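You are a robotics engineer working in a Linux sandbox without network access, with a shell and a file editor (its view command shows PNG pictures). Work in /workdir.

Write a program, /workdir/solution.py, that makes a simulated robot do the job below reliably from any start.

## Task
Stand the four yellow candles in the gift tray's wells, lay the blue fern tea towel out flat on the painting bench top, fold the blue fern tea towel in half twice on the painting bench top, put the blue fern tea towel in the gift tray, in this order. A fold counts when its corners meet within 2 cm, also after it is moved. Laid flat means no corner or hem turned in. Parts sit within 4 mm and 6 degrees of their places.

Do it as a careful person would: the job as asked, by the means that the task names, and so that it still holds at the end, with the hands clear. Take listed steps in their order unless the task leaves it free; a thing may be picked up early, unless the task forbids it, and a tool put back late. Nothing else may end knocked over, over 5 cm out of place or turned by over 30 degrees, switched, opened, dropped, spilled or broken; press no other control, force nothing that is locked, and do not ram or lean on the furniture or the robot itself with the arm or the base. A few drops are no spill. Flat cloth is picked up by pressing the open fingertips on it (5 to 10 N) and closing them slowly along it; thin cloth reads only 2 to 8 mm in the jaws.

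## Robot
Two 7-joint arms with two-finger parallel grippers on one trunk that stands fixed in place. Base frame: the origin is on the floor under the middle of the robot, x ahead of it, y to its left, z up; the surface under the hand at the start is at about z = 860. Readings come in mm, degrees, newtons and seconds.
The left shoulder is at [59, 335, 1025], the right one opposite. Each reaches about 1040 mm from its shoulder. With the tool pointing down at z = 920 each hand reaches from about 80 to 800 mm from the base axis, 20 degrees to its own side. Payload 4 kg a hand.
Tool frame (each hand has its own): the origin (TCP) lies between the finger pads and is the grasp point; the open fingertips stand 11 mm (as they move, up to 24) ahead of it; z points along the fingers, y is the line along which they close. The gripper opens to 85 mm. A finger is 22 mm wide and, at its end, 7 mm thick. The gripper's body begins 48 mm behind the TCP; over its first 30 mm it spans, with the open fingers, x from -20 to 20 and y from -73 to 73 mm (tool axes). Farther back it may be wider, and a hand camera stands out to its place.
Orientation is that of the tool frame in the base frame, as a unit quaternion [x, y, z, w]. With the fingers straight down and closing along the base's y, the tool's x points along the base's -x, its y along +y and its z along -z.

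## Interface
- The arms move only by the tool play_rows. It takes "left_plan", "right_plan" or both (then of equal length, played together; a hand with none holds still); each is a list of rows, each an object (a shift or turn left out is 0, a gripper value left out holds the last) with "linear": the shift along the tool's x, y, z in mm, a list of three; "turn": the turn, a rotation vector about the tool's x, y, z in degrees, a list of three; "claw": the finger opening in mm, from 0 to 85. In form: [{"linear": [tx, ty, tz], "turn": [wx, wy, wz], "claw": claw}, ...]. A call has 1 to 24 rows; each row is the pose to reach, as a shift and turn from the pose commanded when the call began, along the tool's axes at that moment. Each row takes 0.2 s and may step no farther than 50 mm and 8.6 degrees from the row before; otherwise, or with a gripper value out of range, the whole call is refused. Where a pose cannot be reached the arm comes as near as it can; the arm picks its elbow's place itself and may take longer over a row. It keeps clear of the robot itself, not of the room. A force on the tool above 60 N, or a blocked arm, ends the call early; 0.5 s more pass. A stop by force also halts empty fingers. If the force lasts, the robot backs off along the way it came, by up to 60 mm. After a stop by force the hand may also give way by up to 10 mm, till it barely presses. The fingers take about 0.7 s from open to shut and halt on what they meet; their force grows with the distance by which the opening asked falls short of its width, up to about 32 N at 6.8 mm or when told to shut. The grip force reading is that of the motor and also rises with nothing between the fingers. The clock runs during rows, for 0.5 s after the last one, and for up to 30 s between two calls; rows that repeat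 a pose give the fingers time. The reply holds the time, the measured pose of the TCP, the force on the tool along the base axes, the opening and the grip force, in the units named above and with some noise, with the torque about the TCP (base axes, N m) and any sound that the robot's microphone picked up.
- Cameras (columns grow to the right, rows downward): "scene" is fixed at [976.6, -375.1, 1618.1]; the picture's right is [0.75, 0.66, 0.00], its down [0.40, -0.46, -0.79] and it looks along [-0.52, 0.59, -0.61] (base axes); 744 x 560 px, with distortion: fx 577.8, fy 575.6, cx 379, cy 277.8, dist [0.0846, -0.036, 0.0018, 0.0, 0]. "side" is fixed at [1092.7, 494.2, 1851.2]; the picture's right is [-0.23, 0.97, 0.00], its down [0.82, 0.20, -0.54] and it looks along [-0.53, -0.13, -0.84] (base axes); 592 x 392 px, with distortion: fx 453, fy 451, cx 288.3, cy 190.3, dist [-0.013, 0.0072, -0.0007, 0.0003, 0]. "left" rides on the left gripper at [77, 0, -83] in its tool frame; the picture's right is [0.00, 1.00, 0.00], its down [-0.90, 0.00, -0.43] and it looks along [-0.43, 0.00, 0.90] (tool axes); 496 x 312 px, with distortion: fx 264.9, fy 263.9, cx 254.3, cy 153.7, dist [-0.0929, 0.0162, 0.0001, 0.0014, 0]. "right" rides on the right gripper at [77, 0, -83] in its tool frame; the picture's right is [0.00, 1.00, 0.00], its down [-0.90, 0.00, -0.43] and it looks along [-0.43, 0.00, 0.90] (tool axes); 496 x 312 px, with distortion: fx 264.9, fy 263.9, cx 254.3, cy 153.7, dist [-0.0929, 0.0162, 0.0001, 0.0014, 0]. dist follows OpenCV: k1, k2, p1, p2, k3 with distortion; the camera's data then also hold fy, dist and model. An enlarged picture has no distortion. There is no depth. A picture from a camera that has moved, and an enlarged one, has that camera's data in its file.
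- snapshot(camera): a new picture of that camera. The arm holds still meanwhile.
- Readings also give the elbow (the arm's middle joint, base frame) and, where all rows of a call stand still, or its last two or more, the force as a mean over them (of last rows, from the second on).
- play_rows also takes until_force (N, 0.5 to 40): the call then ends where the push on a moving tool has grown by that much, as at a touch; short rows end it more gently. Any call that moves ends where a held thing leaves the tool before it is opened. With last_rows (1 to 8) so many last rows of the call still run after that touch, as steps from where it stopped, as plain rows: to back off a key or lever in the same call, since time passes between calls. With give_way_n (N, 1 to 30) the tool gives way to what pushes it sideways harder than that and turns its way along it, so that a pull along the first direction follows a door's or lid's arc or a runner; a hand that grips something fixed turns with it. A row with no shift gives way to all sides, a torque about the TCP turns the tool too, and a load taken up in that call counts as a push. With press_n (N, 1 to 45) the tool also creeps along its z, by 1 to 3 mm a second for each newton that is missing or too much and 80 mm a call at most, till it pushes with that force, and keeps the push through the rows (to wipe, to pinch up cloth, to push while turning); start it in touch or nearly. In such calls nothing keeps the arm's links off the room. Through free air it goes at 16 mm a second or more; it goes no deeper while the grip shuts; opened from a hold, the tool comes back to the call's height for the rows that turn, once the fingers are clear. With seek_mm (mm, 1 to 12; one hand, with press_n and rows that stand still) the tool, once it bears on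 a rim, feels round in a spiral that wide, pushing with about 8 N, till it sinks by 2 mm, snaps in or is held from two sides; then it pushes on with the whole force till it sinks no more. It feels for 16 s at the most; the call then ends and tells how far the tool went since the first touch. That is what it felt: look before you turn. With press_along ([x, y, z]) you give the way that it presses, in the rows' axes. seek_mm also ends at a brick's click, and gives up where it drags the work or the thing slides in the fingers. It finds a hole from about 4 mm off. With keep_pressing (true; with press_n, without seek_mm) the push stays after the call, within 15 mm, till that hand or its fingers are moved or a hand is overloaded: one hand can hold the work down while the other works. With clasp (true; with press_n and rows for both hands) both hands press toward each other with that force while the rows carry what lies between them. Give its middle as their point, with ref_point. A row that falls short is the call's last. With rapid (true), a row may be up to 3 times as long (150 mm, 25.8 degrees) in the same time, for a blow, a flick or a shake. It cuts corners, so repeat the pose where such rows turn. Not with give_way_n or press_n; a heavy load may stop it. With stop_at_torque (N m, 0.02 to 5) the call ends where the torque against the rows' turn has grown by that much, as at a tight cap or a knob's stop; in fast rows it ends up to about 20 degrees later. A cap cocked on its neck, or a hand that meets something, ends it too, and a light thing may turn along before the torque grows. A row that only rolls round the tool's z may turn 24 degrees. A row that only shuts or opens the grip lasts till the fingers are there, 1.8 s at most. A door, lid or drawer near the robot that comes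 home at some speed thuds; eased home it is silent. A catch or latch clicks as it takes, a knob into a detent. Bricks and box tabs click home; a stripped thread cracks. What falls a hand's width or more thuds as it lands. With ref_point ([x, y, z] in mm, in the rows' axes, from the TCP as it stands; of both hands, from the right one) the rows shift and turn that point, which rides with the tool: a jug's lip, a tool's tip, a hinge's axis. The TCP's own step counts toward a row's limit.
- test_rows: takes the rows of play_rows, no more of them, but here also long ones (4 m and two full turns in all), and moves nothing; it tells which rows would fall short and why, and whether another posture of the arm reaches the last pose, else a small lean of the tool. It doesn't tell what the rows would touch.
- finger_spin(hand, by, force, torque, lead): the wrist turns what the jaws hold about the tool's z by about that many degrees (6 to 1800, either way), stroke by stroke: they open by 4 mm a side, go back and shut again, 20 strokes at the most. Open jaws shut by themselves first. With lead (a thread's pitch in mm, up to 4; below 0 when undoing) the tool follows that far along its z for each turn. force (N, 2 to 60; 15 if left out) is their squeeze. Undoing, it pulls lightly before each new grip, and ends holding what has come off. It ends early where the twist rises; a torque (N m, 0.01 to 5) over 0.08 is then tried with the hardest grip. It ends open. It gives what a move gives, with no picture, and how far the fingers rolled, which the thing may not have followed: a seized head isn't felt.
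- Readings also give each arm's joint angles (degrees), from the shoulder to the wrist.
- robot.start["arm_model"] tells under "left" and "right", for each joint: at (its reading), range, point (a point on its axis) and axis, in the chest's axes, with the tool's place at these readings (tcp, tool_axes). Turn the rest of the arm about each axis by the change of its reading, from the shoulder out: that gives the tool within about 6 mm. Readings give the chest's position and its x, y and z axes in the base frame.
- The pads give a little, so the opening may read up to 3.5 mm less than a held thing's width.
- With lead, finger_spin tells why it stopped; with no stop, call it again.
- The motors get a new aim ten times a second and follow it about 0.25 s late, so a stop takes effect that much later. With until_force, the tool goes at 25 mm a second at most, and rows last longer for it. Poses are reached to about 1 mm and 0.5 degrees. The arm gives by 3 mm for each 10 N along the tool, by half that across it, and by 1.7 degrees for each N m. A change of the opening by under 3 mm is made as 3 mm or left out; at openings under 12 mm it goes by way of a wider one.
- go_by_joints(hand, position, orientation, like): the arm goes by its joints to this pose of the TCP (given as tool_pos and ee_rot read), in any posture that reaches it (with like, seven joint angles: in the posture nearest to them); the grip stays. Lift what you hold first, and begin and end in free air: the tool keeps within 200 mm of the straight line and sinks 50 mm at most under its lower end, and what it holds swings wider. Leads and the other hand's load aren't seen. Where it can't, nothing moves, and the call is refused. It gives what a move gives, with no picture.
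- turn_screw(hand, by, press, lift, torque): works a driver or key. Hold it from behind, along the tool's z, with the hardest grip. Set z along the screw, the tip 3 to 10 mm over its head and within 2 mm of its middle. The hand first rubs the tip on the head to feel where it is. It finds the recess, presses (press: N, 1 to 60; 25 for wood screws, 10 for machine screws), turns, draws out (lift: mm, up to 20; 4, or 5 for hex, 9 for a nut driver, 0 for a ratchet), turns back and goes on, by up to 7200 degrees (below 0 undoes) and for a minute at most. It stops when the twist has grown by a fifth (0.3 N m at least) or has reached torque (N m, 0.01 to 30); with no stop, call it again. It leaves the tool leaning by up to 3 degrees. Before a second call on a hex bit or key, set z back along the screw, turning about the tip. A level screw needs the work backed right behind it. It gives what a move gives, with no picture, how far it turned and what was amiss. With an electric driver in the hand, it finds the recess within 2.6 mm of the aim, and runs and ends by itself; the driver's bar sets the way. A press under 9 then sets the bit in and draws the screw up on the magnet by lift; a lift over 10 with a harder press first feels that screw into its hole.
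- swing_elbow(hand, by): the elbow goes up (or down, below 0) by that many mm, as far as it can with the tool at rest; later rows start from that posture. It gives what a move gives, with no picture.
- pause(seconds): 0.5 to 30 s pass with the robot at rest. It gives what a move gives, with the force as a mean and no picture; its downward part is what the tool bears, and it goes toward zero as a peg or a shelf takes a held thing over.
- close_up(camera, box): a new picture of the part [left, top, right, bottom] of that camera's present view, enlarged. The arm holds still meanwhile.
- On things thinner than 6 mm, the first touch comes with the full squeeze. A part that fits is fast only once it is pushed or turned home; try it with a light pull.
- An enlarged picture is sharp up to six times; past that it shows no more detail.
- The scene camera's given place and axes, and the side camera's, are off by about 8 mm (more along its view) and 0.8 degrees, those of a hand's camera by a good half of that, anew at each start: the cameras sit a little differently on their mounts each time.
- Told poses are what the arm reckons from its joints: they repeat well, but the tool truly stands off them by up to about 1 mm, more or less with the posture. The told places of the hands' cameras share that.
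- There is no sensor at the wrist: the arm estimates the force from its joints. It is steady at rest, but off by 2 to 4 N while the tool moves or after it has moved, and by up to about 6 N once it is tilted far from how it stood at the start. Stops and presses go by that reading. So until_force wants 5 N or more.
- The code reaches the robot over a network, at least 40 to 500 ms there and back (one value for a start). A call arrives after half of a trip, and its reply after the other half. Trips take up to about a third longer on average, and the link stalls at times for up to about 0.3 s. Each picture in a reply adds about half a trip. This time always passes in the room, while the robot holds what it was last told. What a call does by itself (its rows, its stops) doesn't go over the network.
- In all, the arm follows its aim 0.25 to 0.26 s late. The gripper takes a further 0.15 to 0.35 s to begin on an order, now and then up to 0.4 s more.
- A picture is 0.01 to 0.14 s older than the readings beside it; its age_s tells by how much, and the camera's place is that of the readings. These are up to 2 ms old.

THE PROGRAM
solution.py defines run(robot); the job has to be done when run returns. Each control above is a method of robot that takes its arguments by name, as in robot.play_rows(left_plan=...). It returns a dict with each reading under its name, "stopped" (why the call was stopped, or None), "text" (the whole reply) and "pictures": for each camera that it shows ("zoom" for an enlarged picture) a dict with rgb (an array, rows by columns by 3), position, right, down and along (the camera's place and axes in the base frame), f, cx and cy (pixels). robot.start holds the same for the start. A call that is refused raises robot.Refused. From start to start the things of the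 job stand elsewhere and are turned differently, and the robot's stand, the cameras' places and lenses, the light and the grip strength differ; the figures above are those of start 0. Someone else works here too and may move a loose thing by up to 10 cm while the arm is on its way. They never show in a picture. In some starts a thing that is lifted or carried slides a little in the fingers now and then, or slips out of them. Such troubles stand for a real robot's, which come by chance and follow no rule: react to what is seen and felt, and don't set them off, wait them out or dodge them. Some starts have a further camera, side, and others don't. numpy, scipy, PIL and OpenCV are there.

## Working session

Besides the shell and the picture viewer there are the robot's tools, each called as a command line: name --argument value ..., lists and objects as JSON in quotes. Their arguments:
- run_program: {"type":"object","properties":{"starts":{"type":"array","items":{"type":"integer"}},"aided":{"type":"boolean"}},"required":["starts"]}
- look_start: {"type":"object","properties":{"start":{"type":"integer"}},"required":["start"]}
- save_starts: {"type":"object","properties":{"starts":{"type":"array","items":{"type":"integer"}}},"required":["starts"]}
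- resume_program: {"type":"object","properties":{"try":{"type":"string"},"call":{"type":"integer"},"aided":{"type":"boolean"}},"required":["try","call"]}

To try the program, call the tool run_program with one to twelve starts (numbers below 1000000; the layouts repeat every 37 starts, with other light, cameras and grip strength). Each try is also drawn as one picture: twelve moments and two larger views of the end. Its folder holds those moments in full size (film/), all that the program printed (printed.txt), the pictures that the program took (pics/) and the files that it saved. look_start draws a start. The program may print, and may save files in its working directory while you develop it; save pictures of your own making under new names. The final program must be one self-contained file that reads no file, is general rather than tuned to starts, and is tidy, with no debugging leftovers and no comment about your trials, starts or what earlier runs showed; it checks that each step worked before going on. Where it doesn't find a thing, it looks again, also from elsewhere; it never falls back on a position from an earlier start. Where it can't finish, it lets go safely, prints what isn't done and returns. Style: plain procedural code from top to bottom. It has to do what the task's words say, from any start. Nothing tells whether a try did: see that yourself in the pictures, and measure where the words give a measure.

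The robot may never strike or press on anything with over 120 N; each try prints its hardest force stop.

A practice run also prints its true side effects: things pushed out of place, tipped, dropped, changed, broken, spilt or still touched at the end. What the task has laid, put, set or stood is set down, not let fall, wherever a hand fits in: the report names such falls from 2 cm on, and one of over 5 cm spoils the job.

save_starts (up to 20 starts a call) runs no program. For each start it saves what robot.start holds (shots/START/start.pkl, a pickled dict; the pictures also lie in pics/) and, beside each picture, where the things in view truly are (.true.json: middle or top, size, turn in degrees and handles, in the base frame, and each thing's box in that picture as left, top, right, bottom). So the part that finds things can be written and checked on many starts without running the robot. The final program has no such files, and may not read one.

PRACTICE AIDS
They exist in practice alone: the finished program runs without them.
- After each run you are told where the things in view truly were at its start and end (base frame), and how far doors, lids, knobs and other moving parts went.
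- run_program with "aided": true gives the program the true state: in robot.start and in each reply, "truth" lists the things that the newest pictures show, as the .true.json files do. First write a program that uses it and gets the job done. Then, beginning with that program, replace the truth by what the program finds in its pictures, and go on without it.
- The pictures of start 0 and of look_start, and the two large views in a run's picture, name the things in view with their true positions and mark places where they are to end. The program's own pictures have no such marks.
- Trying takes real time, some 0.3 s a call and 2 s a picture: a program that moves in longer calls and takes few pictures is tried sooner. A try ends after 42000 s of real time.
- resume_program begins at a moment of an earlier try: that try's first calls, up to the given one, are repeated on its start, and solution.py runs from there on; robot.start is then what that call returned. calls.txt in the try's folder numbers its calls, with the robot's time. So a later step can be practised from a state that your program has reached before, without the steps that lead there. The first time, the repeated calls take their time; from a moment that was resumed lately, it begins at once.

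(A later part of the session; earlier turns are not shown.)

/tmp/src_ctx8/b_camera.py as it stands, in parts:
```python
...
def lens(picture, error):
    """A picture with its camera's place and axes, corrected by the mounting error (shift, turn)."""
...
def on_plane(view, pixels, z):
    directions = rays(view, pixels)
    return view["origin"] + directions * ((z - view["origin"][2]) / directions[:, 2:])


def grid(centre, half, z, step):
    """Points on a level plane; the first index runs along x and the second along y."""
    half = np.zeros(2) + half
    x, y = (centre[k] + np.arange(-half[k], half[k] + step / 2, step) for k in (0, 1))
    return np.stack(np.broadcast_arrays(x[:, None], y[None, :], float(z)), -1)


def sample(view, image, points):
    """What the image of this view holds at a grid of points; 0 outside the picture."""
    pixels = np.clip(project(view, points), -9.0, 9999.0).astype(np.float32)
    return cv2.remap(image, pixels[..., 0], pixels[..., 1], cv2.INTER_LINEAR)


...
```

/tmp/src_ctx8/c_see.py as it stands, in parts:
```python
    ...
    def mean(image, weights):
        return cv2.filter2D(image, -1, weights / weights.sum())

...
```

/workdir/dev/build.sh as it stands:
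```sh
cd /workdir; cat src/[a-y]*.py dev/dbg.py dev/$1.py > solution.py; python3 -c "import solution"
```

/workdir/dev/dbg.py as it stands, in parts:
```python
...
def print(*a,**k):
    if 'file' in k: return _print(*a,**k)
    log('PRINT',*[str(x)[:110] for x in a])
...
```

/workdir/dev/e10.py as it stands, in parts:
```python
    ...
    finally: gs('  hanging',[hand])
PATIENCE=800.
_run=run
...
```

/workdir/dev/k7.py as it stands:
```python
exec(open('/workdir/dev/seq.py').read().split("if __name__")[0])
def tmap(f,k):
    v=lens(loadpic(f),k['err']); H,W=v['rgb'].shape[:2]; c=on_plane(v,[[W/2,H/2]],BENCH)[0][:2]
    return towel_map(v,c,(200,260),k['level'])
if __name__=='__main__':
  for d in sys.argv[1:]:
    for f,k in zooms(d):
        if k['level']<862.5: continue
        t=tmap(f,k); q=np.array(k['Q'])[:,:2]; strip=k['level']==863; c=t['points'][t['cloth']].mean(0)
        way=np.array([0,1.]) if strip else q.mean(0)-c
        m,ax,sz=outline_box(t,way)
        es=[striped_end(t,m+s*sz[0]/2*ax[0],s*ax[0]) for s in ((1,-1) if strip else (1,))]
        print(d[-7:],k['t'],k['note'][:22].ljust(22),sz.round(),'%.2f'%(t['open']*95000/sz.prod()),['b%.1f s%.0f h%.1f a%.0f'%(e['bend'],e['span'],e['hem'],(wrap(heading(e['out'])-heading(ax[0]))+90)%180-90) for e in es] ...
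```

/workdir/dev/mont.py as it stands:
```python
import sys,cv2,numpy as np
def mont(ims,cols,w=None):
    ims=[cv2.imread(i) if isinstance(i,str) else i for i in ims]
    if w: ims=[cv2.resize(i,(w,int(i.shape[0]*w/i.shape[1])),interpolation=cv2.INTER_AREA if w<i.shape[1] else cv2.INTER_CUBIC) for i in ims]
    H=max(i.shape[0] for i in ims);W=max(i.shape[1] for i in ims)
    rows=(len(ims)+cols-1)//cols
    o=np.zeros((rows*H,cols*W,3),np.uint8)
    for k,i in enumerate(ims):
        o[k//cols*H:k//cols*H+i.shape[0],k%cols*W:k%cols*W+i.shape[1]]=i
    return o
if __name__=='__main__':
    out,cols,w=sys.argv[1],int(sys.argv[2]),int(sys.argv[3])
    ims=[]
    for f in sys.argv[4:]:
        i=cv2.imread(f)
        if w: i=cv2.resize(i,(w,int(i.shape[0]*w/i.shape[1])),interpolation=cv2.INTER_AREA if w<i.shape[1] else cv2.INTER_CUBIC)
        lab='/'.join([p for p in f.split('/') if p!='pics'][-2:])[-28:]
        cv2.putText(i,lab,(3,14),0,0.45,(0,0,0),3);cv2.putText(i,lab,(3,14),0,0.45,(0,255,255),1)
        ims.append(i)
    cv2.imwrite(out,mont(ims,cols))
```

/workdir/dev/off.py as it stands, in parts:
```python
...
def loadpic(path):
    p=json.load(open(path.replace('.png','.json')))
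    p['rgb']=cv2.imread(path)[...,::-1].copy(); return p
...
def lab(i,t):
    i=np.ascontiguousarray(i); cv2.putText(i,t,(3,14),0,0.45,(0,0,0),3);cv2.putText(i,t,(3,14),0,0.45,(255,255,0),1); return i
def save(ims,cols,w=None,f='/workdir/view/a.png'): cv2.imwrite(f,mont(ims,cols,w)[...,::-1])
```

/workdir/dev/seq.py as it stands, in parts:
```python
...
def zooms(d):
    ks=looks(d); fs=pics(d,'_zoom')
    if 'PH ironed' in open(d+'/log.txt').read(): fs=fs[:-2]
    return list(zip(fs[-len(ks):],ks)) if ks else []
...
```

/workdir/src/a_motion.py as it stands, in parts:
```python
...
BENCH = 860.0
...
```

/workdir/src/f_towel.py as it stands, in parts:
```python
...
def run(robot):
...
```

```bash
cd /workdir; sed -i 's/^PATIENCE=800./PATIENCE=1400./' dev/e10.py; sh dev/build.sh e10; timeout 550 python3 dev/smoke.py runs/037_start{11,24,31,34} 2>&1 | tail -12 | cut -c1-200
```

```text
11 end 1037
24 end 1658
31 end 2725
34 ran out 2753
```

run_program --starts '[100,101,103,104,106,107,109,112,114,115,116,118]' --aided true

```text
start 100: the program ran to its end; ended at 1416 s after 584 calls; force stops 0; side effects: none; picture: runs/050_start100/film.png
truly, at the start (base frame, mm): beeswax votive middle [347.0, 595.0, 898.0], turned -90.0 degrees; beeswax votive middle [412.0, 595.0, 898.0], turned -90.0 degrees; beeswax votive middle [484.0, 579.0, 898.0], turned -146.0 degrees; beeswax votive middle [549.0, 509.0, 877.0], turned -1.0 degrees; blue fern tea towel middle [438.0, 52.0, 883.0], its own corners [[333.0, -46.0, 865.0], [484.0, 9.0, 861.0], [558.0, 103.0, 862.0], [364.0, 72.0, 861.0]], 26% lying open; painting bench top top [740.0, 650.0, 860.0], turned -90.0 degrees; gift tray top [445.0, 797.0, 872.0], turned -90.0 degrees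; gift parts board middle [445.0, 730.0, 864.0], turned -90.0 degrees; gift tray middle [445.0, 770.0, 881.0], turned -90.0 degrees; wooden palette middle [680.0, -30.0, 862.0], turned -86.0 degrees; glass muller middle [730.0, 150.0, 910.0], turned 90.0 degrees
truly, at the end (base frame, mm): beeswax votive middle [359.0, 674.0, 902.0], turned -91.0 degrees; beeswax votive middle [416.0, 675.0, 902.0], turned -90.0 degrees; beeswax votive middle [474.0, 674.0, 902.0], turned -150.0 degrees; beeswax votive middle [532.0, 676.0, 902.0], turned 147.0 degrees; blue fern tea towel middle [552.0, 58.0, 867.0], its own corners [[650.0, 222.0, 867.0], [595.0, 210.0, 879.0], [401.0, -60.0, 865.0], [620.0, -129.0, 869.0]], 57% lying open; painting bench top top [740.0, 650.0, 860.0], turned -90.0 degrees; gift tray top [445.0, 795.0, 872.0], turned -90.0 degrees; wooden palette middle [678.0, -41.0, 862.0], turned -82.0 degrees; glass muller middle [730.0, 150.0, 910.0], turned 90.0 degrees; wet green brush middle [730.0, -220.0, 865.0], turned -89.0 degrees; painting bench top far right drawer middle [677.0, -40.0, 730.0], slid to 0.0 (shut 0.0, open 601.0); glass mulling slab middle [920.0, 150.0, 865.0], turned -90.0 degrees; brush spinner crank middle [948.0, -200.0, 906.0], turned to -0.0 degrees (shut 0.0, open 360.0); painting bench top right drawer middle [677.0, 420.0, 730.0], slid to 0.0 (shut 0.0, open 601.0); rinsing jar middle [890.0, 430.0, 910.0], turned 90.0 degrees
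truly, parts that move: painting bench top far right drawer slides from 0 (shut) to 601 (open) mm: 0 at the start, 0 to 0 on the way, 0 at the end; painting bench top right drawer slides from 0 (shut) to 601 (open) mm: 0 at the start, 0 to 0 on the way, 0 at the end; painting bench top left drawer slides from 0 (shut) to 601 (open) mm: 0 at the start, 0 to 0 on the way, 0 at the end; painting bench bottom right drawer slides from 0 (shut) to 601 (open) mm: 0 at the start, 0 to 0 on the way, 0 at the end; painting bench bottom left drawer slides from 0 (shut) to 601 (open) mm: 0 at the start, 0 to 0 on the way, 0 at the end; painting bench bottom far right drawer slides from 0 (shut) to 601 (open) mm: 0 at the start, 0 to 0 on the way, 0 at the end; brush spinner crank turns from 0 (shut) to 360 (open) degrees: -0 at the start, -0 to -0 on the way, -0 at the end; brush spinner chuck turns from 0 (shut) to 360 (open) degrees: -0 at the start, -0 to -0 on the way, -0 at the end

start 101: the program ran to its end; ended at 1405 s after 606 calls; force stops 0; side effects: none; picture: runs/050_start101/film.png
truly, at the start (base frame, mm): beeswax votive middle [490.0, 69.0, 898.0], turned -142.0 degrees; beeswax votive middle [553.0, 73.0, 898.0], turned -45.0 degrees; beeswax votive middle [622.0, 75.0, 898.0], turned 96.0 degrees; beeswax votive middle [692.0, 95.0, 898.0], turned -90.0 degrees; blue fern tea towel middle [593.0, -397.0, 879.0], its own corners [[509.0, -492.0, 880.0], [625.0, -468.0, 861.0], [744.0, -396.0, 861.0], [578.0, -311.0, 871.0]], 27% lying open; painting bench top top [890.0, 150.0, 860.0], turned -90.0 degrees; gift tray top [595.0, 297.0, 872.0], turned -90.0 degrees; gift tray middle [595.0, 270.0, 881.0], turned -90.0 degrees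; gift parts board middle [595.0, 230.0, 864.0], turned -90.0 degrees
truly, at the end (base frame, mm): beeswax votive middle [526.0, 359.0, 902.0], turned -139.0 degrees; beeswax votive middle [584.0, 359.0, 902.0], turned -46.0 degrees; beeswax votive middle [641.0, 357.0, 902.0], turned 97.0 degrees; beeswax votive middle [699.0, 356.0, 902.0], turned -91.0 degrees; blue fern tea towel middle [594.0, 44.0, 863.0], its own corners [[640.0, -147.0, 864.0], [649.0, -142.0, 861.0], [669.0, 227.0, 861.0], [652.0, 228.0, 878.0]], 52% lying open; painting bench top top [890.0, 150.0, 860.0], turned -90.0 degrees; gift tray top [613.0, 478.0, 872.0], turned -91.0 degrees; gift parts board middle [612.0, 412.0, 864.0], turned -91.0 degrees; gift tray middle [613.0, 451.0, 881.0], turned -91.0 degrees; wide priming brush middle [861.0, 350.0, 866.0], turned -92.0 degrees; blue handled flat brush middle [861.0, 421.0, 866.0], turned -87.0 degrees; red filbert brush middle [870.0, 491.0, 865.0], turned -90.0 degrees

start 103: the program ran to its end; ended at 506 s after 256 calls; force stops 0; side effects: none; picture: runs/050_start103/film.png
truly, at the start (base frame, mm): beeswax votive middle [384.0, 151.0, 877.0], turned -2.0 degrees; beeswax votive middle [468.0, 156.0, 877.0], turned -178.0 degrees; beeswax votive middle [527.0, 245.0, 898.0], turned -90.0 degrees; beeswax votive middle [670.0, 242.0, 878.0], turned -88.0 degrees; blue fern tea towel middle [485.0, -357.0, 878.0], its own corners [[383.0, -470.0, 862.0], [511.0, -400.0, 861.0], [613.0, -289.0, 862.0], [397.0, -308.0, 863.0]], 34% lying open; painting bench top top [790.0, 300.0, 860.0], turned -90.0 degrees; gift tray top [495.0, 447.0, 872.0], turned -90.0 degrees; gift tray middle [495.0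, 420.0, 881.0], turned -90.0 degrees; gift parts board middle [495.0, 380.0, 864.0], turned -90.0 degrees; glass muller middle [780.0, -200.0, 910.0], turned 90.0 degrees; wooden palette middle [730.0, -380.0, 862.0], turned -86.0 degrees
truly, at the end (base frame, mm): beeswax votive middle [467.0, 327.0, 902.0], turned 48.0 degrees; beeswax votive middle [408.0, 327.0, 902.0], turned -163.0 degrees; beeswax votive middle [525.0, 327.0, 902.0], turned -90.0 degrees; beeswax votive middle [582.0, 327.0, 902.0], turned -62.0 degrees; blue fern tea towel middle [490.0, 446.0, 877.0], its own corners [[398.0, 391.0, 873.0], [400.0, 393.0, 879.0], [396.0, 394.0, 880.0], [401.0, 385.0, 885.0]], 27% lying open; painting bench top top [790.0, 300.0, 860.0], turned -90.0 degrees; gift tray top [495.0, 447.0, 872.0], turned -90.0 degrees; gift tray middle [495.0, 420.0, 881.0], turned -90.0 degrees; gift parts board middle [495.0, 380.0, 864.0], turned -90.0 degrees

start 104: the program ran to its end; ended at 456 s after 220 calls; force stops 0; side effects: none; picture: runs/050_start104/film.png
truly, at the start (base frame, mm): beeswax votive middle [383.0, 259.0, 877.0], turned -1.0 degrees; beeswax votive middle [455.0, 323.0, 898.0], turned 15.0 degrees; beeswax votive middle [527.0, 345.0, 898.0], turned -90.0 degrees; beeswax votive middle [593.0, 358.0, 898.0], turned -130.0 degrees; blue fern tea towel middle [495.0, -189.0, 880.0], its own corners [[381.0, -266.0, 863.0], [534.0, -228.0, 861.0], [616.0, -169.0, 862.0], [405.0, -155.0, 861.0]], 27% lying open; painting bench top top [790.0, 400.0, 860.0], turned -90.0 degrees; gift tray top [495.0, 547.0, 872.0], turned -90.0 degrees; gift tray middle [495.0, 520.0, 881.0], turned -90.0 degrees; glass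 muller middle [780.0, -100.0, 910.0], turned 90.0 degrees; gift parts board middle [495.0, 480.0, 864.0], turned -90.0 degrees
truly, at the end (base frame, mm): beeswax votive middle [406.0, 426.0, 902.0], turned 162.0 degrees; beeswax votive middle [466.0, 425.0, 902.0], turned 15.0 degrees; beeswax votive middle [523.0, 425.0, 902.0], turned -90.0 degrees; beeswax votive middle [580.0, 425.0, 902.0], turned -130.0 degrees; blue fern tea towel middle [494.0, 543.0, 876.0], its own corners [[401.0, 486.0, 873.0], [406.0, 481.0, 873.0], [411.0, 475.0, 885.0], [406.0, 496.0, 880.0]], 27% lying open; painting bench top top [790.0, 400.0, 860.0], turned -90.0 degrees; gift tray top [495.0, 546.0, 872.0], turned -90.0 degrees; gift tray middle [495.0, 519.0, 881.0], turned -90.0 degrees; gift parts board middle [495.0, 480.0, 864.0], turned -90.0 degrees

start 106: the program ran to its end; ended at 634 s after 304 calls; force stops 0; side effects: none; picture: runs/050_start106/film.png
truly, at the start (base frame, mm): beeswax votive middle [421.0, 309.0, 898.0], turned 58.0 degrees; beeswax votive middle [513.0, 295.0, 898.0], turned -90.0 degrees; beeswax votive middle [577.0, 295.0, 898.0], turned -90.0 degrees; beeswax votive middle [642.0, 295.0, 898.0], turned -90.0 degrees; blue fern tea towel middle [538.0, -281.0, 877.0], its own corners [[464.0, -372.0, 863.0], [582.0, -339.0, 861.0], [641.0, -303.0, 870.0], [527.0, -194.0, 864.0]], 24% lying open; painting bench top top [840.0, 350.0, 860.0], turned -90.0 degrees; gift tray top [545.0, 497.0, 872.0], turned -90.0 degrees; gift parts board middle [545.0, 430.0, 864.0], turned -90.0 degrees; gift tray middle [545.0, 470.0, 881.0], turned -90.0 degrees; glass muller middle [830.0, -150.0, 910.0], turned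 90.0 degrees
truly, at the end (base frame, mm): beeswax votive middle [459.0, 376.0, 902.0], turned 58.0 degrees; beeswax votive middle [517.0, 377.0, 902.0], turned -90.0 degrees; beeswax votive middle [574.0, 376.0, 902.0], turned -90.0 degrees; beeswax votive middle [632.0, 378.0, 902.0], turned -90.0 degrees; blue fern tea towel middle [540.0, 490.0, 876.0], its own corners [[447.0, 435.0, 873.0], [454.0, 433.0, 873.0], [456.0, 426.0, 887.0], [452.0, 426.0, 873.0]], 27% lying open; painting bench top top [840.0, 350.0, 860.0], turned -90.0 degrees; gift tray top [545.0, 497.0, 872.0], turned -90.0 degrees; gift tray middle [545.0, 470.0, 881.0], turned -90.0 degrees; gift parts board middle [545.0, 430.0, 864.0], turned -90.0 degrees

start 107: the program ran to its end; ended at 926 s after 435 calls; force stops 0; side effects: none; picture: runs/050_start107/film.png
truly, at the start (base frame, mm): beeswax votive middle [513.0, 199.0, 877.0], turned 176.0 degrees; beeswax votive middle [617.0, 262.0, 898.0], turned 178.0 degrees; beeswax votive middle [448.0, 213.0, 877.0], turned -2.0 degrees; beeswax votive middle [664.0, 313.0, 898.0], turned 8.0 degrees; blue fern tea towel middle [534.0, -321.0, 879.0], its own corners [[502.0, -424.0, 879.0], [576.0, -376.0, 861.0], [656.0, -322.0, 861.0], [474.0, -272.0, 861.0]], 29% lying open; painting bench top top [840.0, 350.0, 860.0], turned -90.0 degrees; gift tray top [545.0, 497.0, 872.0], turned -90.0 degrees
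truly, at the end (base frame, mm): beeswax votive middle [510.0, 377.0, 902.0], turned 174.0 degrees; beeswax votive middle [568.0, 377.0, 902.0], turned 174.0 degrees; beeswax votive middle [451.0, 378.0, 902.0], turned 64.0 degrees; beeswax votive middle [626.0, 376.0, 902.0], turned 8.0 degrees; blue fern tea towel middle [536.0, 497.0, 876.0], its own corners [[442.0, 444.0, 873.0], [443.0, 442.0, 875.0], [444.0, 437.0, 879.0], [453.0, 434.0, 883.0]], 27% lying open; painting bench top top [840.0, 350.0, 860.0], turned -90.0 degrees; gift tray top [539.0, 496.0, 872.0], turned -91.0 degrees; gift tray middle [539.0, 469.0, 881.0], turned -91.0 degrees; gift parts board middle [545.0, 430.0, 864.0], turned -90.0 degrees
truly, parts that move: painting bench top far right drawer slides from 0 (shut) to 601 (open) mm: 0 at the start, 0 to 0 on the way, 0 at the end; painting bench top right drawer slides from 0 (shut) to 601 (open) mm: 0 at the start, 0 to 0 on the way, 0 at the end; painting bench top left drawer slides from 0 (shut) to 601 (open) mm: 0 at the start, 0 to 0 on the way, 0 at the end; painting bench bottom right drawer slides from 0 (shut) to 601 (open) mm: 0 at the start, 0 to 0 on the way, 0 at the end; painting bench bottom left drawer slides from 0 (shut) to 601 (open) mm: 0 at the start, 0 to 0 on the way, 0 at the end; painting bench bottom far right drawer slides from 0 (shut) to 601 (open) mm: 0 at the start, 0 to 0 on the way, 0 at the end

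start 109: the program ran to its end; ended at 1424 s after 546 calls; force stops 0; side effects: none; picture: runs/050_start109/film.png
truly, at the start (base frame, mm): beeswax votive middle [383.0, 215.0, 898.0], turned -170.0 degrees; beeswax votive middle [444.0, 157.0, 877.0], turned -3.0 degrees; beeswax votive middle [516.0, 219.0, 898.0], turned -57.0 degrees; beeswax votive middle [619.0, 248.0, 898.0], turned 28.0 degrees; blue fern tea towel middle [496.0, -302.0, 879.0], its own corners [[384.0, -389.0, 862.0], [532.0, -361.0, 861.0], [623.0, -233.0, 876.0], [408.0, -265.0, 861.0]], 29% lying open; painting bench top top [790.0, 300.0, 860.0], turned -90.0 degrees; gift tray top [495.0, 447.0, 872.0], turned -90.0 degrees; gift parts board middle [495.0, 380.0, 864.0], turned -90.0 degrees; gift tray middle [495.0, 420.0, 881.0], turned -90.0 degrees
truly, at the end (base frame, mm): beeswax votive middle [412.0, 390.0, 902.0], turned -166.0 degrees; beeswax votive middle [470.0, 393.0, 902.0], turned -13.0 degrees; beeswax votive middle [526.0, 394.0, 902.0], turned -57.0 degrees; beeswax votive middle [584.0, 394.0, 902.0], turned 27.0 degrees; blue fern tea towel middle [496.0, 87.0, 863.0], its own corners [[538.0, -107.0, 862.0], [538.0, -104.0, 864.0], [560.0, 267.0, 883.0], [577.0, 265.0, 861.0]], 51% lying open; painting bench top top [790.0, 300.0, 860.0], turned -90.0 degrees; gift tray top [496.0, 512.0, 872.0], turned -89.0 degrees; gift parts board middle [498.0, 449.0, 864.0], turned -88.0 degrees; gift tray middle [496.0, 485.0, 881.0], turned -89.0 degrees; wooden palette middle [730.0, -380.0, 862.0], turned -86.0 degrees; wide priming brush middle [761.0, 500.0, 866.0], turned -92.0 degrees; glass muller middle [780.0, -200.0, 910.0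], turned 90.0 degrees; blue handled flat brush middle [761.0, 571.0, 866.0], turned -87.0 degrees

start 112: the program ran to its end; ended at 1438 s after 540 calls; force stops 0; side effects: none; picture: runs/050_start112/film.png
truly, at the start (base frame, mm): beeswax votive middle [398.0, -155.0, 898.0], turned -90.0 degrees; beeswax votive middle [461.0, -189.0, 898.0], turned 91.0 degrees; beeswax votive middle [528.0, -155.0, 898.0], turned -90.0 degrees; beeswax votive middle [598.0, -247.0, 877.0], turned 6.0 degrees; blue fern tea towel middle [489.0, -724.0, 879.0], its own corners [[371.0, -814.0, 862.0], [522.0, -774.0, 861.0], [620.0, -722.0, 861.0], [423.0, -663.0, 863.0]], 32% lying open; painting bench top top [790.0, -100.0, 860.0], turned -90.0 degrees; gift tray top [495.0, 47.0, 872.0], turned -90.0 degrees; gift tray middle [495.0, 20.0, 881.0], turned -90.0 degrees; gift parts board middle [495.0, -20.0, 864.0], turned -90.0 degrees; wide priming brush middle [761.0, 100.0, 866.0], turned -92.0 degrees; blue handled flat brush middle [761.0, 171.0, 866.0], turned -87.0 degrees
truly, at the end (base frame, mm): beeswax votive middle [408.0, -73.0, 902.0], turned -90.0 degrees; beeswax votive middle [468.0, -72.0, 902.0], turned 91.0 degrees; beeswax votive middle [524.0, -72.0, 902.0], turned -90.0 degrees; beeswax votive middle [584.0, -73.0, 902.0], turned 124.0 degrees; blue fern tea towel middle [585.0, -430.0, 867.0], its own corners [[604.0, -205.0, 861.0], [485.0, -325.0, 882.0], [641.0, -649.0, 861.0], [481.0, -535.0, 874.0]], 48% lying open; painting bench top top [790.0, -100.0, 860.0], turned -90.0 degrees; gift tray top [496.0, 47.0, 872.0], turned -90.0 degrees; glass muller middle [780.0, -600.0, 910.0], turned 90.0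 degrees; wooden palette middle [730.0, -780.0, 862.0], turned -86.0 degrees; gift parts board middle [495.0, -20.0, 864.0], turned -90.0 degrees; gift tray middle [496.0, 20.0, 881.0], turned -90.0 degrees; rinsing jar middle [940.0, -320.0, 910.0], turned 90.0 degrees; wide priming brush middle [761.0, 100.0, 866.0], turned -92.0 degrees; glass mulling slab middle [970.0, -600.0, 865.0], turned -90.0 degrees; wet green brush middle [780.0, -970.0, 865.0], turned -89.0 degrees; open wax polish tin middle [990.0, -190.0, 871.0], turned 90.0 degrees

start 114: the program ran to its end; ended at 773 s after 419 calls; force stops 0; side effects: none; picture: runs/050_start114/film.png
truly, at the start (base frame, mm): beeswax votive middle [424.0, -195.0, 877.0], turned 180.0 degrees; beeswax votive middle [484.0, -117.0, 898.0], turned 124.0 degrees; beeswax votive middle [578.0, -105.0, 898.0], turned -90.0 degrees; beeswax votive middle [720.0, -121.0, 877.0], turned 87.0 degrees; blue fern tea towel middle [536.0, -701.0, 879.0], its own corners [[470.0, -791.0, 865.0], [549.0, -733.0, 861.0], [616.0, -731.0, 862.0], [501.0, -623.0, 861.0]], 26% lying open; painting bench top top [840.0, -50.0, 860.0], turned -90.0 degrees; gift tray top [545.0, 97.0, 872.0], turned -90.0 degrees; gift tray middle [545.0, 70.0, 881.0], turned -90.0 degrees; gift parts board middle [545.0, 30.0, 864.0], turned -90.0 degrees
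truly, at the end (base frame, mm): beeswax votive middle [518.0, -24.0, 902.0], turned -160.0 degrees; beeswax votive middle [459.0, -23.0, 902.0], turned 124.0 degrees; beeswax votive middle [576.0, -23.0, 902.0], turned -89.0 degrees; beeswax votive middle [633.0, -23.0, 902.0], turned 82.0 degrees; blue fern tea towel middle [614.0, -422.0, 862.0], its own corners [[524.0, -630.0, 862.0], [756.0, -570.0, 866.0], [712.0, -225.0, 861.0], [460.0, -261.0, 861.0]], 96% lying open; painting bench top top [840.0, -50.0, 860.0], turned -90.0 degrees; gift tray top [545.0, 97.0, 872.0], turned -90.0 degrees; gift tray middle [545.0, 70.0, 881.0], turned -90.0 degrees; gift parts board middle [545.0, 30.0, 864.0], turned -90.0 degrees; blue handled flat brush middle [811.0, 221.0, 866.0], turned -87.0 degrees; wide priming brush middle [811.0, 150.0, 866.0], turned -92.0 degrees

start 115: the program ran to its end; ended at 852 s after 412 calls; force stops 0; side effects: none; picture: runs/050_start115/film.png
truly, at the start (base frame, mm): beeswax votive middle [410.0, 633.0, 898.0], turned -95.0 degrees; beeswax votive middle [462.0, 645.0, 898.0], turned -90.0 degrees; beeswax votive middle [527.0, 645.0, 898.0], turned -90.0 degrees; beeswax votive middle [586.0, 552.0, 878.0], turned -179.0 degrees; blue fern tea towel middle [498.0, 73.0, 876.0], its own corners [[380.0, -13.0, 863.0], [539.0, 14.0, 861.0], [640.0, 82.0, 861.0], [456.0, 198.0, 861.0]], 36% lying open; painting bench top top [790.0, 700.0, 860.0], turned -90.0 degrees; gift tray top [495.0, 847.0, 872.0], turned -90.0 degrees; wooden palette middle [730.0, 20.0, 862.0], turned -86.0 degrees
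truly, at the end (base frame, mm): beeswax votive middle [407.0, 728.0, 902.0], turned -95.0 degrees; beeswax votive middle [467.0, 728.0, 902.0], turned -90.0 degrees; beeswax votive middle [524.0, 729.0, 902.0], turned -90.0 degrees; beeswax votive middle [582.0, 729.0, 902.0], turned -116.0 degrees; blue fern tea towel middle [490.0, 844.0, 876.0], its own corners [[400.0, 782.0, 875.0], [405.0, 783.0, 873.0], [407.0, 777.0, 883.0], [405.0, 780.0, 875.0]], 26% lying open; painting bench top top [790.0, 700.0, 860.0], turned -90.0 degrees; gift tray top [495.0, 848.0, 872.0], turned -90.0 degrees; gift tray middle [495.0, 821.0, 881.0], turned -90.0 degrees; gift parts board middle [495.0, 780.0, 864.0], turned -90.0 degrees
truly, parts that move: brush spinner crank turns from 0 (shut) to 360 (open) degrees: -0 at the start, -0 to -0 on the way, -0 at the end; brush spinner chuck turns from 0 (shut) to 360 (open) degrees: -0 at the start, -0 to -0 on the way, -0 at the end

start 116: the program ran to its end; ended at 983 s after 425 calls; force stops 0; side effects: none; picture: runs/050_start116/film.png
truly, at the start (base frame, mm): beeswax votive middle [575.0, 100.0, 877.0], turned -176.0 degrees; beeswax votive middle [563.0, 195.0, 898.0], turned -90.0 degrees; beeswax votive middle [479.0, 179.0, 898.0], turned 120.0 degrees; beeswax votive middle [655.0, 187.0, 898.0], turned -18.0 degrees; blue fern tea towel middle [581.0, -353.0, 876.0], its own corners [[459.0, -447.0, 863.0], [607.0, -407.0, 861.0], [716.0, -372.0, 863.0], [573.0, -252.0, 861.0]], 33% lying open; painting bench top top [890.0, 250.0, 860.0], turned -90.0 degrees; gift tray top [595.0, 397.0, 872.0], turned -90.0 degrees
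truly, at the end (base frame, mm): beeswax votive middle [625.0, 277.0, 902.0], turned -127.0 degrees; beeswax votive middle [566.0, 276.0, 902.0], turned -90.0 degrees; beeswax votive middle [509.0, 276.0, 902.0], turned 119.0 degrees; beeswax votive middle [683.0, 277.0, 902.0], turned -19.0 degrees; blue fern tea towel middle [593.0, 391.0, 876.0], its own corners [[509.0, 327.0, 873.0], [506.0, 326.0, 875.0], [506.0, 325.0, 876.0], [506.0, 328.0, 879.0]], 26% lying open; painting bench top top [890.0, 250.0, 860.0], turned -90.0 degrees; gift tray top [595.0, 397.0, 872.0], turned -90.0 degrees; gift tray middle [595.0, 370.0, 881.0], turned -90.0 degrees; gift parts board middle [595.0, 330.0, 864.0], turned -90.0 degrees

start 118: the program ran to its end; ended at 1421 s after 651 calls; force stops 0; side effects: none; picture: runs/050_start118/film.png
truly, at the start (base frame, mm): beeswax votive middle [498.0, 145.0, 898.0], turned -90.0 degrees; beeswax votive middle [573.0, 56.0, 877.0], turned 179.0 degrees; beeswax votive middle [627.0, 145.0, 898.0], turned -90.0 degrees; beeswax votive middle [709.0, 160.0, 898.0], turned -91.0 degrees; blue fern tea towel middle [577.0, -419.0, 877.0], its own corners [[520.0, -523.0, 879.0], [602.0, -488.0, 861.0], [725.0, -375.0, 861.0], [550.0, -344.0, 861.0]], 34% lying open; painting bench top top [890.0, 200.0, 860.0], turned -90.0 degrees; gift tray top [595.0, 347.0, 872.0], turned -90.0 degrees; gift parts board middle [595.0, 280.0, 864.0], turned -90.0 degrees; gift tray middle [595.0, 320.0, 881.0], turned -90.0 degrees
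truly, at the end (base frame, mm): beeswax votive middle [509.0, 228.0, 902.0], turned -90.0 degrees; beeswax votive middle [567.0, 228.0, 902.0], turned -44.0 degrees; beeswax votive middle [624.0, 228.0, 902.0], turned -90.0 degrees; beeswax votive middle [683.0, 227.0, 902.0], turned -91.0 degrees; blue fern tea towel middle [724.0, -152.0, 869.0], its own corners [[793.0, -302.0, 861.0], [701.0, -251.0, 871.0], [736.0, 48.0, 870.0], [598.0, -37.0, 878.0]], 46% lying open; painting bench top top [890.0, 200.0, 860.0], turned -90.0 degrees; gift tray top [595.0, 347.0, 872.0], turned -90.0 degrees; glass muller middle [880.0, -300.0, 910.0], turned 90.0 degrees; wooden palette middle [830.0, -480.0, 862.0], turned -86.0 degrees; gift parts board middle [595.0, 280.0, 864.0], turned -90.0 degrees; gift tray middle [595.0, 320.0, 881.0], turned -90.0 degrees; rinsing jar middle [1040.0, -20.0, 910.0], turned 90.0 degrees; glass mulling slab middle [1070.0, -300.0, 865.0], turned -90.0 degrees; wide priming brush middle [861.0, 400.0, 866.0], turned -92.0 degrees; open wax polish tin middle [1090.0, 110.0, 871.0], turned 90.0 degrees; wet green brush middle [880.0, -670.0, 865.0], turned -89.0 degrees
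```

```bash
cd /workdir; python3 dev/sum.py runs/050*
```

```text
100: w w w u w |t180| .25 L .57 L 1.0 F1@271 .50 (6,4) f0.31 F2@308 .27 <15> f1.54 .27 D ^ .25 D .26 D ^ .28 D ^ .40 L .37 L .54 L .84 L 1.0 s 1.0 s 1.0 F1@720 .50 (11,24) f0.53 F2@755 .25 <33> f1.23 .25 D ^ .24 D .24 D ^ .34 L .65 L .78 L 1.0 F1@1024 .45 (17,23) f1.41 U L .49 L .49 L .62 L 1.0 F1@1223 .50 (12,16) f0.46 F2@1257 .26 <21> f1.30 .26 D ^ .37 L .51 L !the towel is not folded an! END1415/7200
101: w w w w |t204| .27 D .42 L .72 L .85 L .91 s .89 s .89 L .99 F1@448 .49 (15,7) f1.22 U L .86 L 1.0 F1@572 .48 (13,20) f1.20 U L .50 L .46 L .59 L .62 D ^ .37 L .47 L .95 s .99 F1@930 .50 (11,23) f0.69 F2@971 !the cloth is not in the fi! .50 (11,23) f0.71 F2@987 !the cloth is not in the fi! .50 (11,21) f0.86 F2@1003 !the cloth is not in the fi! .50 (11,23) f0.73 F2@1020 !the cloth is not in the fi! .50 (10,22) f0.75 F2@1034 !the cloth is not in the fi! .50 (12,23) f0.78 F2@1053 !the cloth is not in the fi! .50 (12,23) f0.64 F2@1070 !the cloth is not in the fi! .50 (11,23) f0.78 F2@1086 !the cloth is not in the fi! .50 (11,22) f0.83 F2@1105 !the cloth is not in the fi! .50 (12,22) f0.74 F2@1122 !the cloth is not in the fi! .50 (12,23) f0.71 F2@1138 !the cloth is not in the fi! .50 (11,22) f0.64 F2@1154 !the cloth is not in the fi! .50 (11,22) f0.73 F2@1173 !the cloth is not in the fi! .50 (11,23) f0.68 F2@1190 !the cloth is not in the fi! .50 (11,23) f0.68 F2@1215 !the cloth is not in the fi! .50 (11,23) f0.78 F2@1239 !the cloth is not in the fi! .50 (10,23) f0.61 F2@1263 !the cloth is not in the fi! .50 (10,24) f0.72 F2@1287 !the cloth is not in the fi! .50 (10,24) f0.70 F2@1312 !the cloth is not in the fi! .50 (10,24) f0.71 F2@1337 !the cloth is not in the fi! .50 (11,24) f0.70 F2@1361 !the cloth is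 not in the fi! .50 (11,24) f0.82 F2@1385 !the cloth is not in the fi! !the towel is not folded an! END1404/5985
103: u w !the held thing left the to! !the candle has been moved! w u w w !the held thing left the to! u w w |t263| .32 D .64 L .75 L 1.0 F1@369 .50 (21,7) f0.53 F2@403 .26 <12> f0.49 sl .25 <29> f0.09 sc T .26 <14> f0.55 END505/1675
104: w w w u w |t161| .26 D .60 L .99 s 1.0 s 1.0 L 1.0 F1@310 .50 (13,26) f0.93 F2@343 .26 <25> f0.73 sl .25 <25> f0.42 sc T .25 <22> f0.73 END455/1732
106: w w w w |t145| .24 D .44 L .76 L 1.0 F1@242 .49 (4,12) f0.81 F2@272 .25 <18> f1.05 .26 D ^ .37 L .47 L .62 L .82 L .98 F1@489 .49 (8,12) f0.56 F2@523 .26 <14> f0.49 sl .25 <24> f0.08 sc T .26 <19> f0.74 END633/3213
107: w w u w !the candle does not go int! u w w |t266| .27 D .52 L .65 L 1.0 s .99 L 1.0 F1@432 .50 (6,32) f0.64 F2@464 .27 <25> f3.92 .28 D ^ .44 L .66 L !the held thing left the to! .36 D .35 L .33 L .61 L .81 L 1.0 F1@777 .49 (6,5) f0.82 F2@813 .25 <15> f0.98 sl .25 <28> f0.39 sc T .25 <18> f0.64 END926/4540
109: w w w u w |t252| .28 D .43 L .50 L .54 L .87 L .99 s 1.0 F1@503 .50 (2,15) f0.36 F2@549 .26 <29> f1.69 .26 D ^ .43 L .62 L .78 L .99 s 1.0 s .99 F1@819 .49 (10,18) f0.90 F2@863 .25 <24> f1.56 .25 D ^ .25 D .23 D ^ .35 L .69 L .99 s 1.0 F1@1104 .50 (3,29) f0.64 F2@1147 !the cloth is not in the fi! .50 (3,28) f0.75 F2@1175 !the cloth is not in the fi! .50 (4,27) f0.60 F2@1201 !the cloth is not in the fi! .50 (3,28) f0.64 F2@1229 !the cloth is not in the fi! .50 (3,28) f0.62 F2@1253 !the cloth is not in the fi! .50 (4,28) f0.68 F2@1279 !the cloth is not in the fi! .50 (4,28) f0.54 F2@1302 !the cloth is not in the fi! .50 (3,28) f0.53 F2@1327 !the cloth is not in the fi! .50 (3,28) f0.54 F2@1352 !the cloth is not in the fi! .50 (4,28) f0.70 F2@1380 !the cloth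 is not in the fi! .50 (3,28) f0.67 F2@1405 !the cloth is not in the fi! !the towel is not folded an! END1424/6383
112: w w w u w |t252| .30 D .62 L .98 s 1.0 F1@356 .50 (9,5) f0.95 F2@397 .27 <34> f2.71 .27 D ^ .28 D .29 D ^ .47 L .46 L .64 L .68 D ^ .30 D .35 D ^ .38 D ^ .56 D .46 D ^ .54 D ^ .50 D .52 D ^ .50 D ^ .63 L .65 L .96 L .99 s .99 s 1.0 F1@1131 .50 (13,25) f1.24 U L .55 L .48 L .50 D ^ .35 L .40 L !the towel is not folded an! END1438/6956
114: w w u w u w |t188| .25 D .45 D ^ .33 D ^ .32 D .29 D ^ .44 D ^ .50 L .60 L .89 L .99 L .99 L .99 L .98 s .98 L .97 L .97 L .97 s !the towel is not folded an! END772/3851
115: w w w u !the held thing left the to! u w |t233| .35 D .70 L .88 L .95 s .96 s .96 L .99 F1@415 .50 (6,12) f0.72 F2@451 .25 <30> f1.58 .25 D ^ .43 L .50 L .88 L .99 s 1.0 s 1.0 L .98 F1@709 .49 (11,21) f0.30 F2@740 .25 <12> f0.27 sl .25 <22> f0.15 sc T .26 <12> f0.67 END852/3945
116: w w w u w |t207| .31 D .70 L .80 L 1.0 F1@320 .50 (8,5) f0.65 F2@359 .25 <13> f0.64 sl .25 <10> f0.14 sl .24 <21> f0.09 sc T .25 <13> f1.02 .27 FETCH .20 D ^ .22 D .24 D ^ .50 L .54 L .52 L .57 L .99 s .99 F1@808 .49 (2,4) f0.32 F2@845 .25 <10> f0.56 sl .25 <10> f0.18 sl .25 <13> f0.22 sc T .25 <7> f0.29 END982/4948
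118: w w w u w |t172| .33 D .79 L .99 s .99 s 1.0 L .98 L .99 s 1.0 s 1.0 L 1.0 s 1.0 s 1.0 L 1.0 s 1.0 s 1.0 L 1.0 s 1.0 F1@598 .50 (16,15) f0.43 F2@630 .28 <39> f1.44 .28 D ^ .44 L .62 L .51 L .47 D ^ .38 L .54 L .81 L .99 s .99 s .99 L .99 F1@1007 .49 (17,15) f0.73 F2@1043 .26 <40> f2.06 .26 D ^ .24 D .23 D ^ .23 D ^ .31 D .35 D ^ .37 L .99 s 1.0 s 1.0 F1@1299 .49 (14,17) f0.92 F2@1332 .26 <83> f3.87 .26 D ^ .47 L !the towel is not folded an! END1421/7291
```

```bash
cd /workdir; tail -12 runs/050_start114/log.txt | cut -c1-250; echo; grep -A3 "DO fold_across" runs/050_start101/log.txt | grep "pinch\|shut" | cut -c1-120 | sed -n '1,6p;41,46p'; grep -A3 "DO fold_across" runs/050_start109/log.txt | grep "pinch\|shut" | cut -c1-120 | sed -n '1,10p'; echo; for s in 100 103 104 106 107 112 115 116 118; do grep -A3 "DO fold_across" runs/050_start$s/log.txt | grep "pinch\|shut" | cut -d' ' -f2- | paste - - | sed "s/^/$s /" | cut -c1-120; done
```

```text
[708.7/3545] DO lay
[708.7/3545] pinch {left:([471.3, -196.9],84.68),right:([450.6, -503.8],-92.28)}
[717.3/3580]   shut l z1 gap 2.4 gf 28 F[-2, 1, 9] r z1 gap 2.4 gf 28 F[2, 1, 9]
[721.3/3616] draw_taut -> 308.09
[749.5/3781] SEE area 0.976 right [-8.7, 2.2, -6.0, 0.3, -0.0, 0.1] level 862.0
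[749.5/3781] corners [[500, -607, 862], [731, -548, 867], [683, -198, 870], [438, -236, 861]] open 0.96 top 877.0
[749.5/3782]   seen [([442, -238], 1.0), ([503, -610], 1.0), ([687, -196], 1.0), ([735, -556], 0.98)]
[749.5/3782] unevenness -> 20.05
[749.5/3782] unevenness -> 20.05
[749.5/3782] DO smooth
[772.4/3851] PRINT Not done: the towel is not folded and in the tray (the towel was not found again).
[772.4/3851] END

[971.1/4714] pinch {right:([582.9, 37.3],-5.46)}
[980.2/4740]   shut r z2 gap 0.0 gf 24 F[-2, -1, 9]
[987.1/4775] pinch {right:([583.9, 44.1],-4.55)}
[996.3/4801]   shut r z2 gap 0.0 gf 22 F[-2, 0, 9]
[1003.9/4834] pinch {right:([584.8, 51.4],-4.87)}
[1012.5/4859]   shut r z2 gap 0.0 gf 23 F[-4, -1, 8]
[1361.9/5882] pinch {left:([604.3, 199.8],-5.28)}
[1374.8/5909]   shut l z2 gap 0.0 gf 24 F[-2, 1, 9]
[1385.8/5941] pinch {left:([605.1, 208.1],-5.06)}
[1399.3/5965]   shut l z2 gap 0.0 gf 25 F[0, 1, 9]
[549.2/2216] pinch {left:([475.1, 166.7],-0.40)}
[564.0/2285]   shut l z2 gap 3.2 gf 31 F[1, 1, 8]
[863.8/4015] pinch {right:([472.2, 116.4],-0.71)}
[872.8/4031]   shut r z2 gap 6.0 gf 30 F[2, -1, 11]
[1147.6/5692] pinch {left:([498.9, 186.1],-8.76)}
[1162.6/5720]   shut l z2 gap 0.0 gf 26 F[-3, 2, 10]
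[1175.0/5754] pinch {left:([500.2, 194.2],-7.60)}
[1189.4/5781]   shut l z2 gap 0.0 gf 25 F[0, 2, 11]
[1201.5/5813] pinch {left:([501.4, 198.3],-7.78)}
[1216.3/5845]   shut l z3 gap 0.0 gf 25 F[-1, 1, 9]

100 pinch {left:([415.9, 222.3],1.35)}	  shut l z1 gap 6.0 gf 23 F[1, -5, 10]
100 pinch {left:([438.2, 228.4],-5.78)}	  shut l z1 gap 5.2 gf 26 F[0, -3, 9]
100 pinch {left:([409.8, 207.6],4.28)}	  shut l z2 gap 4.8 gf 43 F[1, -3, 11]
103 pinch {right:([474.0, 134.1],-1.21)}	  shut r z2 gap 5.6 gf 23 F[1, -2, 11]
104 pinch {left:([486.3, 174.8],-5.73)}	  shut l z2 gap 3.3 gf 23 F[-1, 1, 10]
106 pinch {left:([514.8, 177.4],-2.42)}	  shut l z2 gap 4.3 gf 43 F[-2, -1, 8]
106 pinch {left:([515.5, 177.3],-1.90)}	  shut l z2 gap 5.8 gf 43 F[-1, -1, 10]
107 pinch {left:([559.5, 206.6],-9.15)}	  shut l z1 gap 3.2 gf 32 F[1, -1, 10]
107 pinch {left:([516.0, 176.4],-2.15)}	  shut l z1 gap 6.0 gf 24 F[0, 2, 12]
112 pinch {right:([459.8, -260.4],2.66)}	  shut r z2 gap 2.9 gf 35 F[-1, 1, 11]
115 pinch {left:([465.1, 260.9],1.40)}	  shut l z2 gap 2.5 gf 37 F[-1, -1, 11]
115 pinch {left:([477.1, 260.7],1.72)}	  shut l z2 gap 4.7 gf 36 F[-1, -1, 9]
116 pinch {right:([586.9, 76.5],-4.95)}	  shut r z2 gap 6.0 gf 19 F[0, -3, 10]
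116 pinch {right:([580.4, 87.5],-2.54)}	  shut r z2 gap 5.6 gf 32 F[1, -2, 11]
118 pinch {right:([557.6, 38.9],1.28)}	  shut r z2 gap 5.6 gf 25 F[-2, -2, 11]
118 pinch {right:([589.6, 58.8],-6.42)}	  shut r z2 gap 3.6 gf 33 F[-1, -3, 10]
118 pinch {right:([589.6, 38.7],-4.36)}	  shut r z2 gap 4.0 gf 32 F[0, -2, 9]
```

```bash
cd /workdir; cat dev/fp.py dev/fv.py dev/k14.py dev/off.py
```

```text
# fp.py run... : all zoom pictures of packets (bench and tray)
exec(open('/workdir/dev/seq.py').read().split("if __name__")[0])
ims=[]; W=int(os.environ.get('W',265))
for d in sys.argv[1:]:
    for f,k in zooms(d):
        if k['level']<864: continue
        im=cv2.imread(f)[...,::-1]; H=im.shape[0]; c=im.shape[1]//2; im=im[:,c-int(H*.55):c+int(H*.55)]
        ims.append(lab(cv2.resize(im,(W,int(W/1.1)),interpolation=cv2.INTER_AREA),'%s t%s %s'%(d[-2:],k['t'],k['note'])))
save(ims,int(os.environ.get('N',6)))
# fv.py level run... : raw zoom pictures of the strips (863), packets (865) or trays (878)
exec(open('/workdir/dev/seq.py').read().split("if __name__")[0])
ims=[]; n=int(os.environ.get('K',1)); W=int(os.environ.get('W',400))
for d in sys.argv[2:]:
    Z=zooms(d); z=[(f,k) for i,(f,k) in enumerate(Z) if k.get('level',862)==float(sys.argv[1]) and Z[i-1][1]['level']!=k['level']][:n]
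    for f,k in z:
        im=cv2.imread(f)[...,::-1]; im=cv2.resize(im,(W,int(W*.63)),interpolation=cv2.INTER_AREA)
        if sys.argv[1]=='863': im=im[int(W*.08):int(W*.55)]
        ims.append(lab(im,'%s t%s %s'%(d[-7:],k['t'],k['note'])))
        print(d[-7:],k['t'],str(k['Q']).replace(' ',''))
save(ims,int(os.environ.get('N',4)))
# phases of fold 2 along the way (relative to the resting end before): resting pair, moved pair, fingers
import sys,re,ast,numpy as np
for d in sys.argv[1:]:
    L=open(d+'/log.txt').read().split('\n'); on=False
    for i,l in enumerate(L):
        if 'DO fold_across' in l:
            on=True; out=[d[-2:]]
            ends=[[ast.literal_eval(x) for x in re.findall(r'\[[-\d., ]+\]',m[m.index('->'):])[:2]] for m in L[i-4:i] if 'striped_end' in m]
            p,o=map(np.array,min(ends,key=lambda e:e[0][1]))
            q0=[np.array(ast.literal_eval(m[m.index('[[' ):m.index(']]')+2])) for m in L[:i] if ' corners ' in m][-1]
            rest=np.argsort(q0[:,1])[:2]; mv=np.argsort(q0[:,1])[2:]; r0=(q0[rest,:2]-p)@o
        elif on and (' PH ' in l or ' corners ' in l):
            tag=l.split()[2][0] if ' PH ' in l else 'END'; q=np.array(ast.literal_eval(re.findall(r'\[\[.*?\]\]',l)[0])); u=(q[:,:2]-p)@o
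            out.append('%s %.0f'%(tag,(u[rest]-r0).mean())+('' if tag in 'bt' else ' [%.0f,%.0f]'%tuple(u[mv])))
            if tag=='END': out.append('d=%.0f'%(u[mv].mean()-u[rest].mean()))
        elif on and ' MID ' in l:
            pl=np.array(ast.literal_eval(re.findall(r'place:(\[.*?\])',l)[0])); out.append('mid %.0f sp%s'%((pl-p)@o,re.findall(r'span:(\d+)',l)[0]))
        elif on and 'shut' in l: out.append('g'+','.join(re.findall(r'gap ([\d.]+) gf (\d+)',l)[0]))
        elif on and 'outline_box' in l: out.append(re.findall(r'\[[-\d., ]+\]',l)[-1])
        elif on and 'striped_end' in l: out.append('top %.0f'%((np.array(ast.literal_eval(re.findall(r'place:(\[.*?\])',l)[0]))-p)@o))
        elif on and 'packet_flaw' in l: print(*out,l.split()[-1],sep=' '); on=False
import sys; sys.path.insert(0,"/workdir/dev")
import glob,json,sys,os,numpy as np,cv2
src=''.join(open(f).read() for f in sorted(glob.glob('/workdir/src/[a-y]*.py')))
exec(compile(src,'src','exec'),globals())
def loadpic(path):
    p=json.load(open(path.replace('.png','.json')))
    p['rgb']=cv2.imread(path)[...,::-1].copy(); return p
from mont import mont
def pics(d,suffix=''): return [f for f in sorted(glob.glob(d+'/pics/*'+suffix+'.png')) if '/000_' not in f]
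def lab(i,t):
    i=np.ascontiguousarray(i); cv2.putText(i,t,(3,14),0,0.45,(0,0,0),3);cv2.putText(i,t,(3,14),0,0.45,(255,255,0),1); return i
def save(ims,cols,w=None,f='/workdir/view/a.png'): cv2.imwrite(f,mont(ims,cols,w)[...,::-1])
```

```bash
cd /workdir; cat > dev/sp.py <<'EOF'
# sp.py run... : each strip that was folded, beside the packet it gave
exec(open('/workdir/dev/seq.py').read().split("if __name__")[0])
ims=[]; H=int(os.environ.get('H',150))
def crop(f,k,half):
    v=lens(loadpic(f),k['err']); h,w=v['rgb'].shape[:2]
    c=on_plane(v,[[w/2,h/2]],BENCH)[0]; P=grid(c,half,k['level'],2*half[0]/H)
    return np.ascontiguousarray(sample(v,v['rgb'],P)[::-1,::-1]),P
for d in sys.argv[1:]:
    Z=zooms(d)
    for (f,k),(g,m) in zip(Z,Z[1:]):
        if k['level']==863 and m['level']==865:
            a,P=crop(f,k,(88,205)); b,R=crop(g,m,(88,125))
            for im,G,q in ((a,P,k),(b,R,m)):
                st=G[1,0,0]-G[0,0,0]
                for i,p in enumerate(q['Q']): cv2.circle(im,(int(im.shape[1]-1-(p[1]-G[0,0,1])/st),int(im.shape[0]-1-(p[0]-G[0,0,0])/st)),2,[(255,0,0),(0,255,0),(255,255,0),(255,0,255)][i],-1)
            Q=np.array(m['Q']); sp=max(np.linalg.norm(a-b) for a,b in combinations(Q,2))
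            ims.append(lab(np.hstack([a,b[:len(a)]]),'%s t%s spread %.0f'%(d.split('start')[1],m['t'],sp)))
            print(d.split('start')[1],m['t'],(Q-Q.mean(0)*[1,1,0]-[0,0,860]).round().astype(int).tolist())
save(ims,int(os.environ.get('N',3)))
EOF
python3 dev/sp.py runs/050*
```

```text
100 351 [[-4, 2, 1], [-2, 5, 2], [3, -9, 3], [4, 1, 5]]
100 795 [[-16, 6, 5], [6, -8, 1], [14, -6, 1], [-3, 10, 3]]
100 1297 [[7, 0, 7], [-10, 9, 4], [9, -1, 3], [-7, -8, 1]]
103 428 [[2, -2, 1], [-1, 3, 9], [-3, -3, 8], [3, 3, 12]]
104 381 [[-2, -5, 1], [4, 2, 1], [11, 5, 12], [-13, -1, 9]]
106 307 [[2, -4, 3], [2, 0, 2], [-10, 4, 13], [5, -2, 5]]
106 561 [[-3, -4, 2], [-2, 4, 1], [1, 3, 14], [3, -2, 1]]
107 501 [[-5, 8, 1], [-2, 9, 2], [-4, -16, 1], [12, -2, 7]]
107 852 [[-3, -5, 3], [-2, -3, 4], [2, 0, 9], [4, 7, 9]]
109 595 [[2, 8, 1], [3, 12, 2], [5, -12, 1], [-11, -10, 14]]
109 896 [[-6, -8, 2], [4, -1, 1], [5, 0, 4], [-4, 10, 17]]
112 431 [[12, 8, 2], [4, 8, 1], [1, -22, 11], [-17, 5, 1]]
115 487 [[4, -5, 6], [2, -2, 4], [-10, 11, 27], [4, -4, 8]]
115 777 [[0, -4, 3], [0, 3, 1], [2, 1, 12], [-2, -1, 5]]
116 387 [[-2, -4, 2], [2, -1, 4], [0, -1, 8], [0, 6, 10]]
116 873 [[0, -1, 3], [0, -2, 5], [0, -1, 8], [0, 5, 11]]
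118 657 [[-6, 0, 1], [-18, 13, 2], [14, -8, 1], [10, -5, 20]]
118 1072 [[1, 3, 2], [-3, 22, 2], [-5, -18, 1], [7, -8, 20]]
118 1358 [[4, -3, 2], [-3, 13, 2], [-1, -45, 1], [1, 36, 21]]
```

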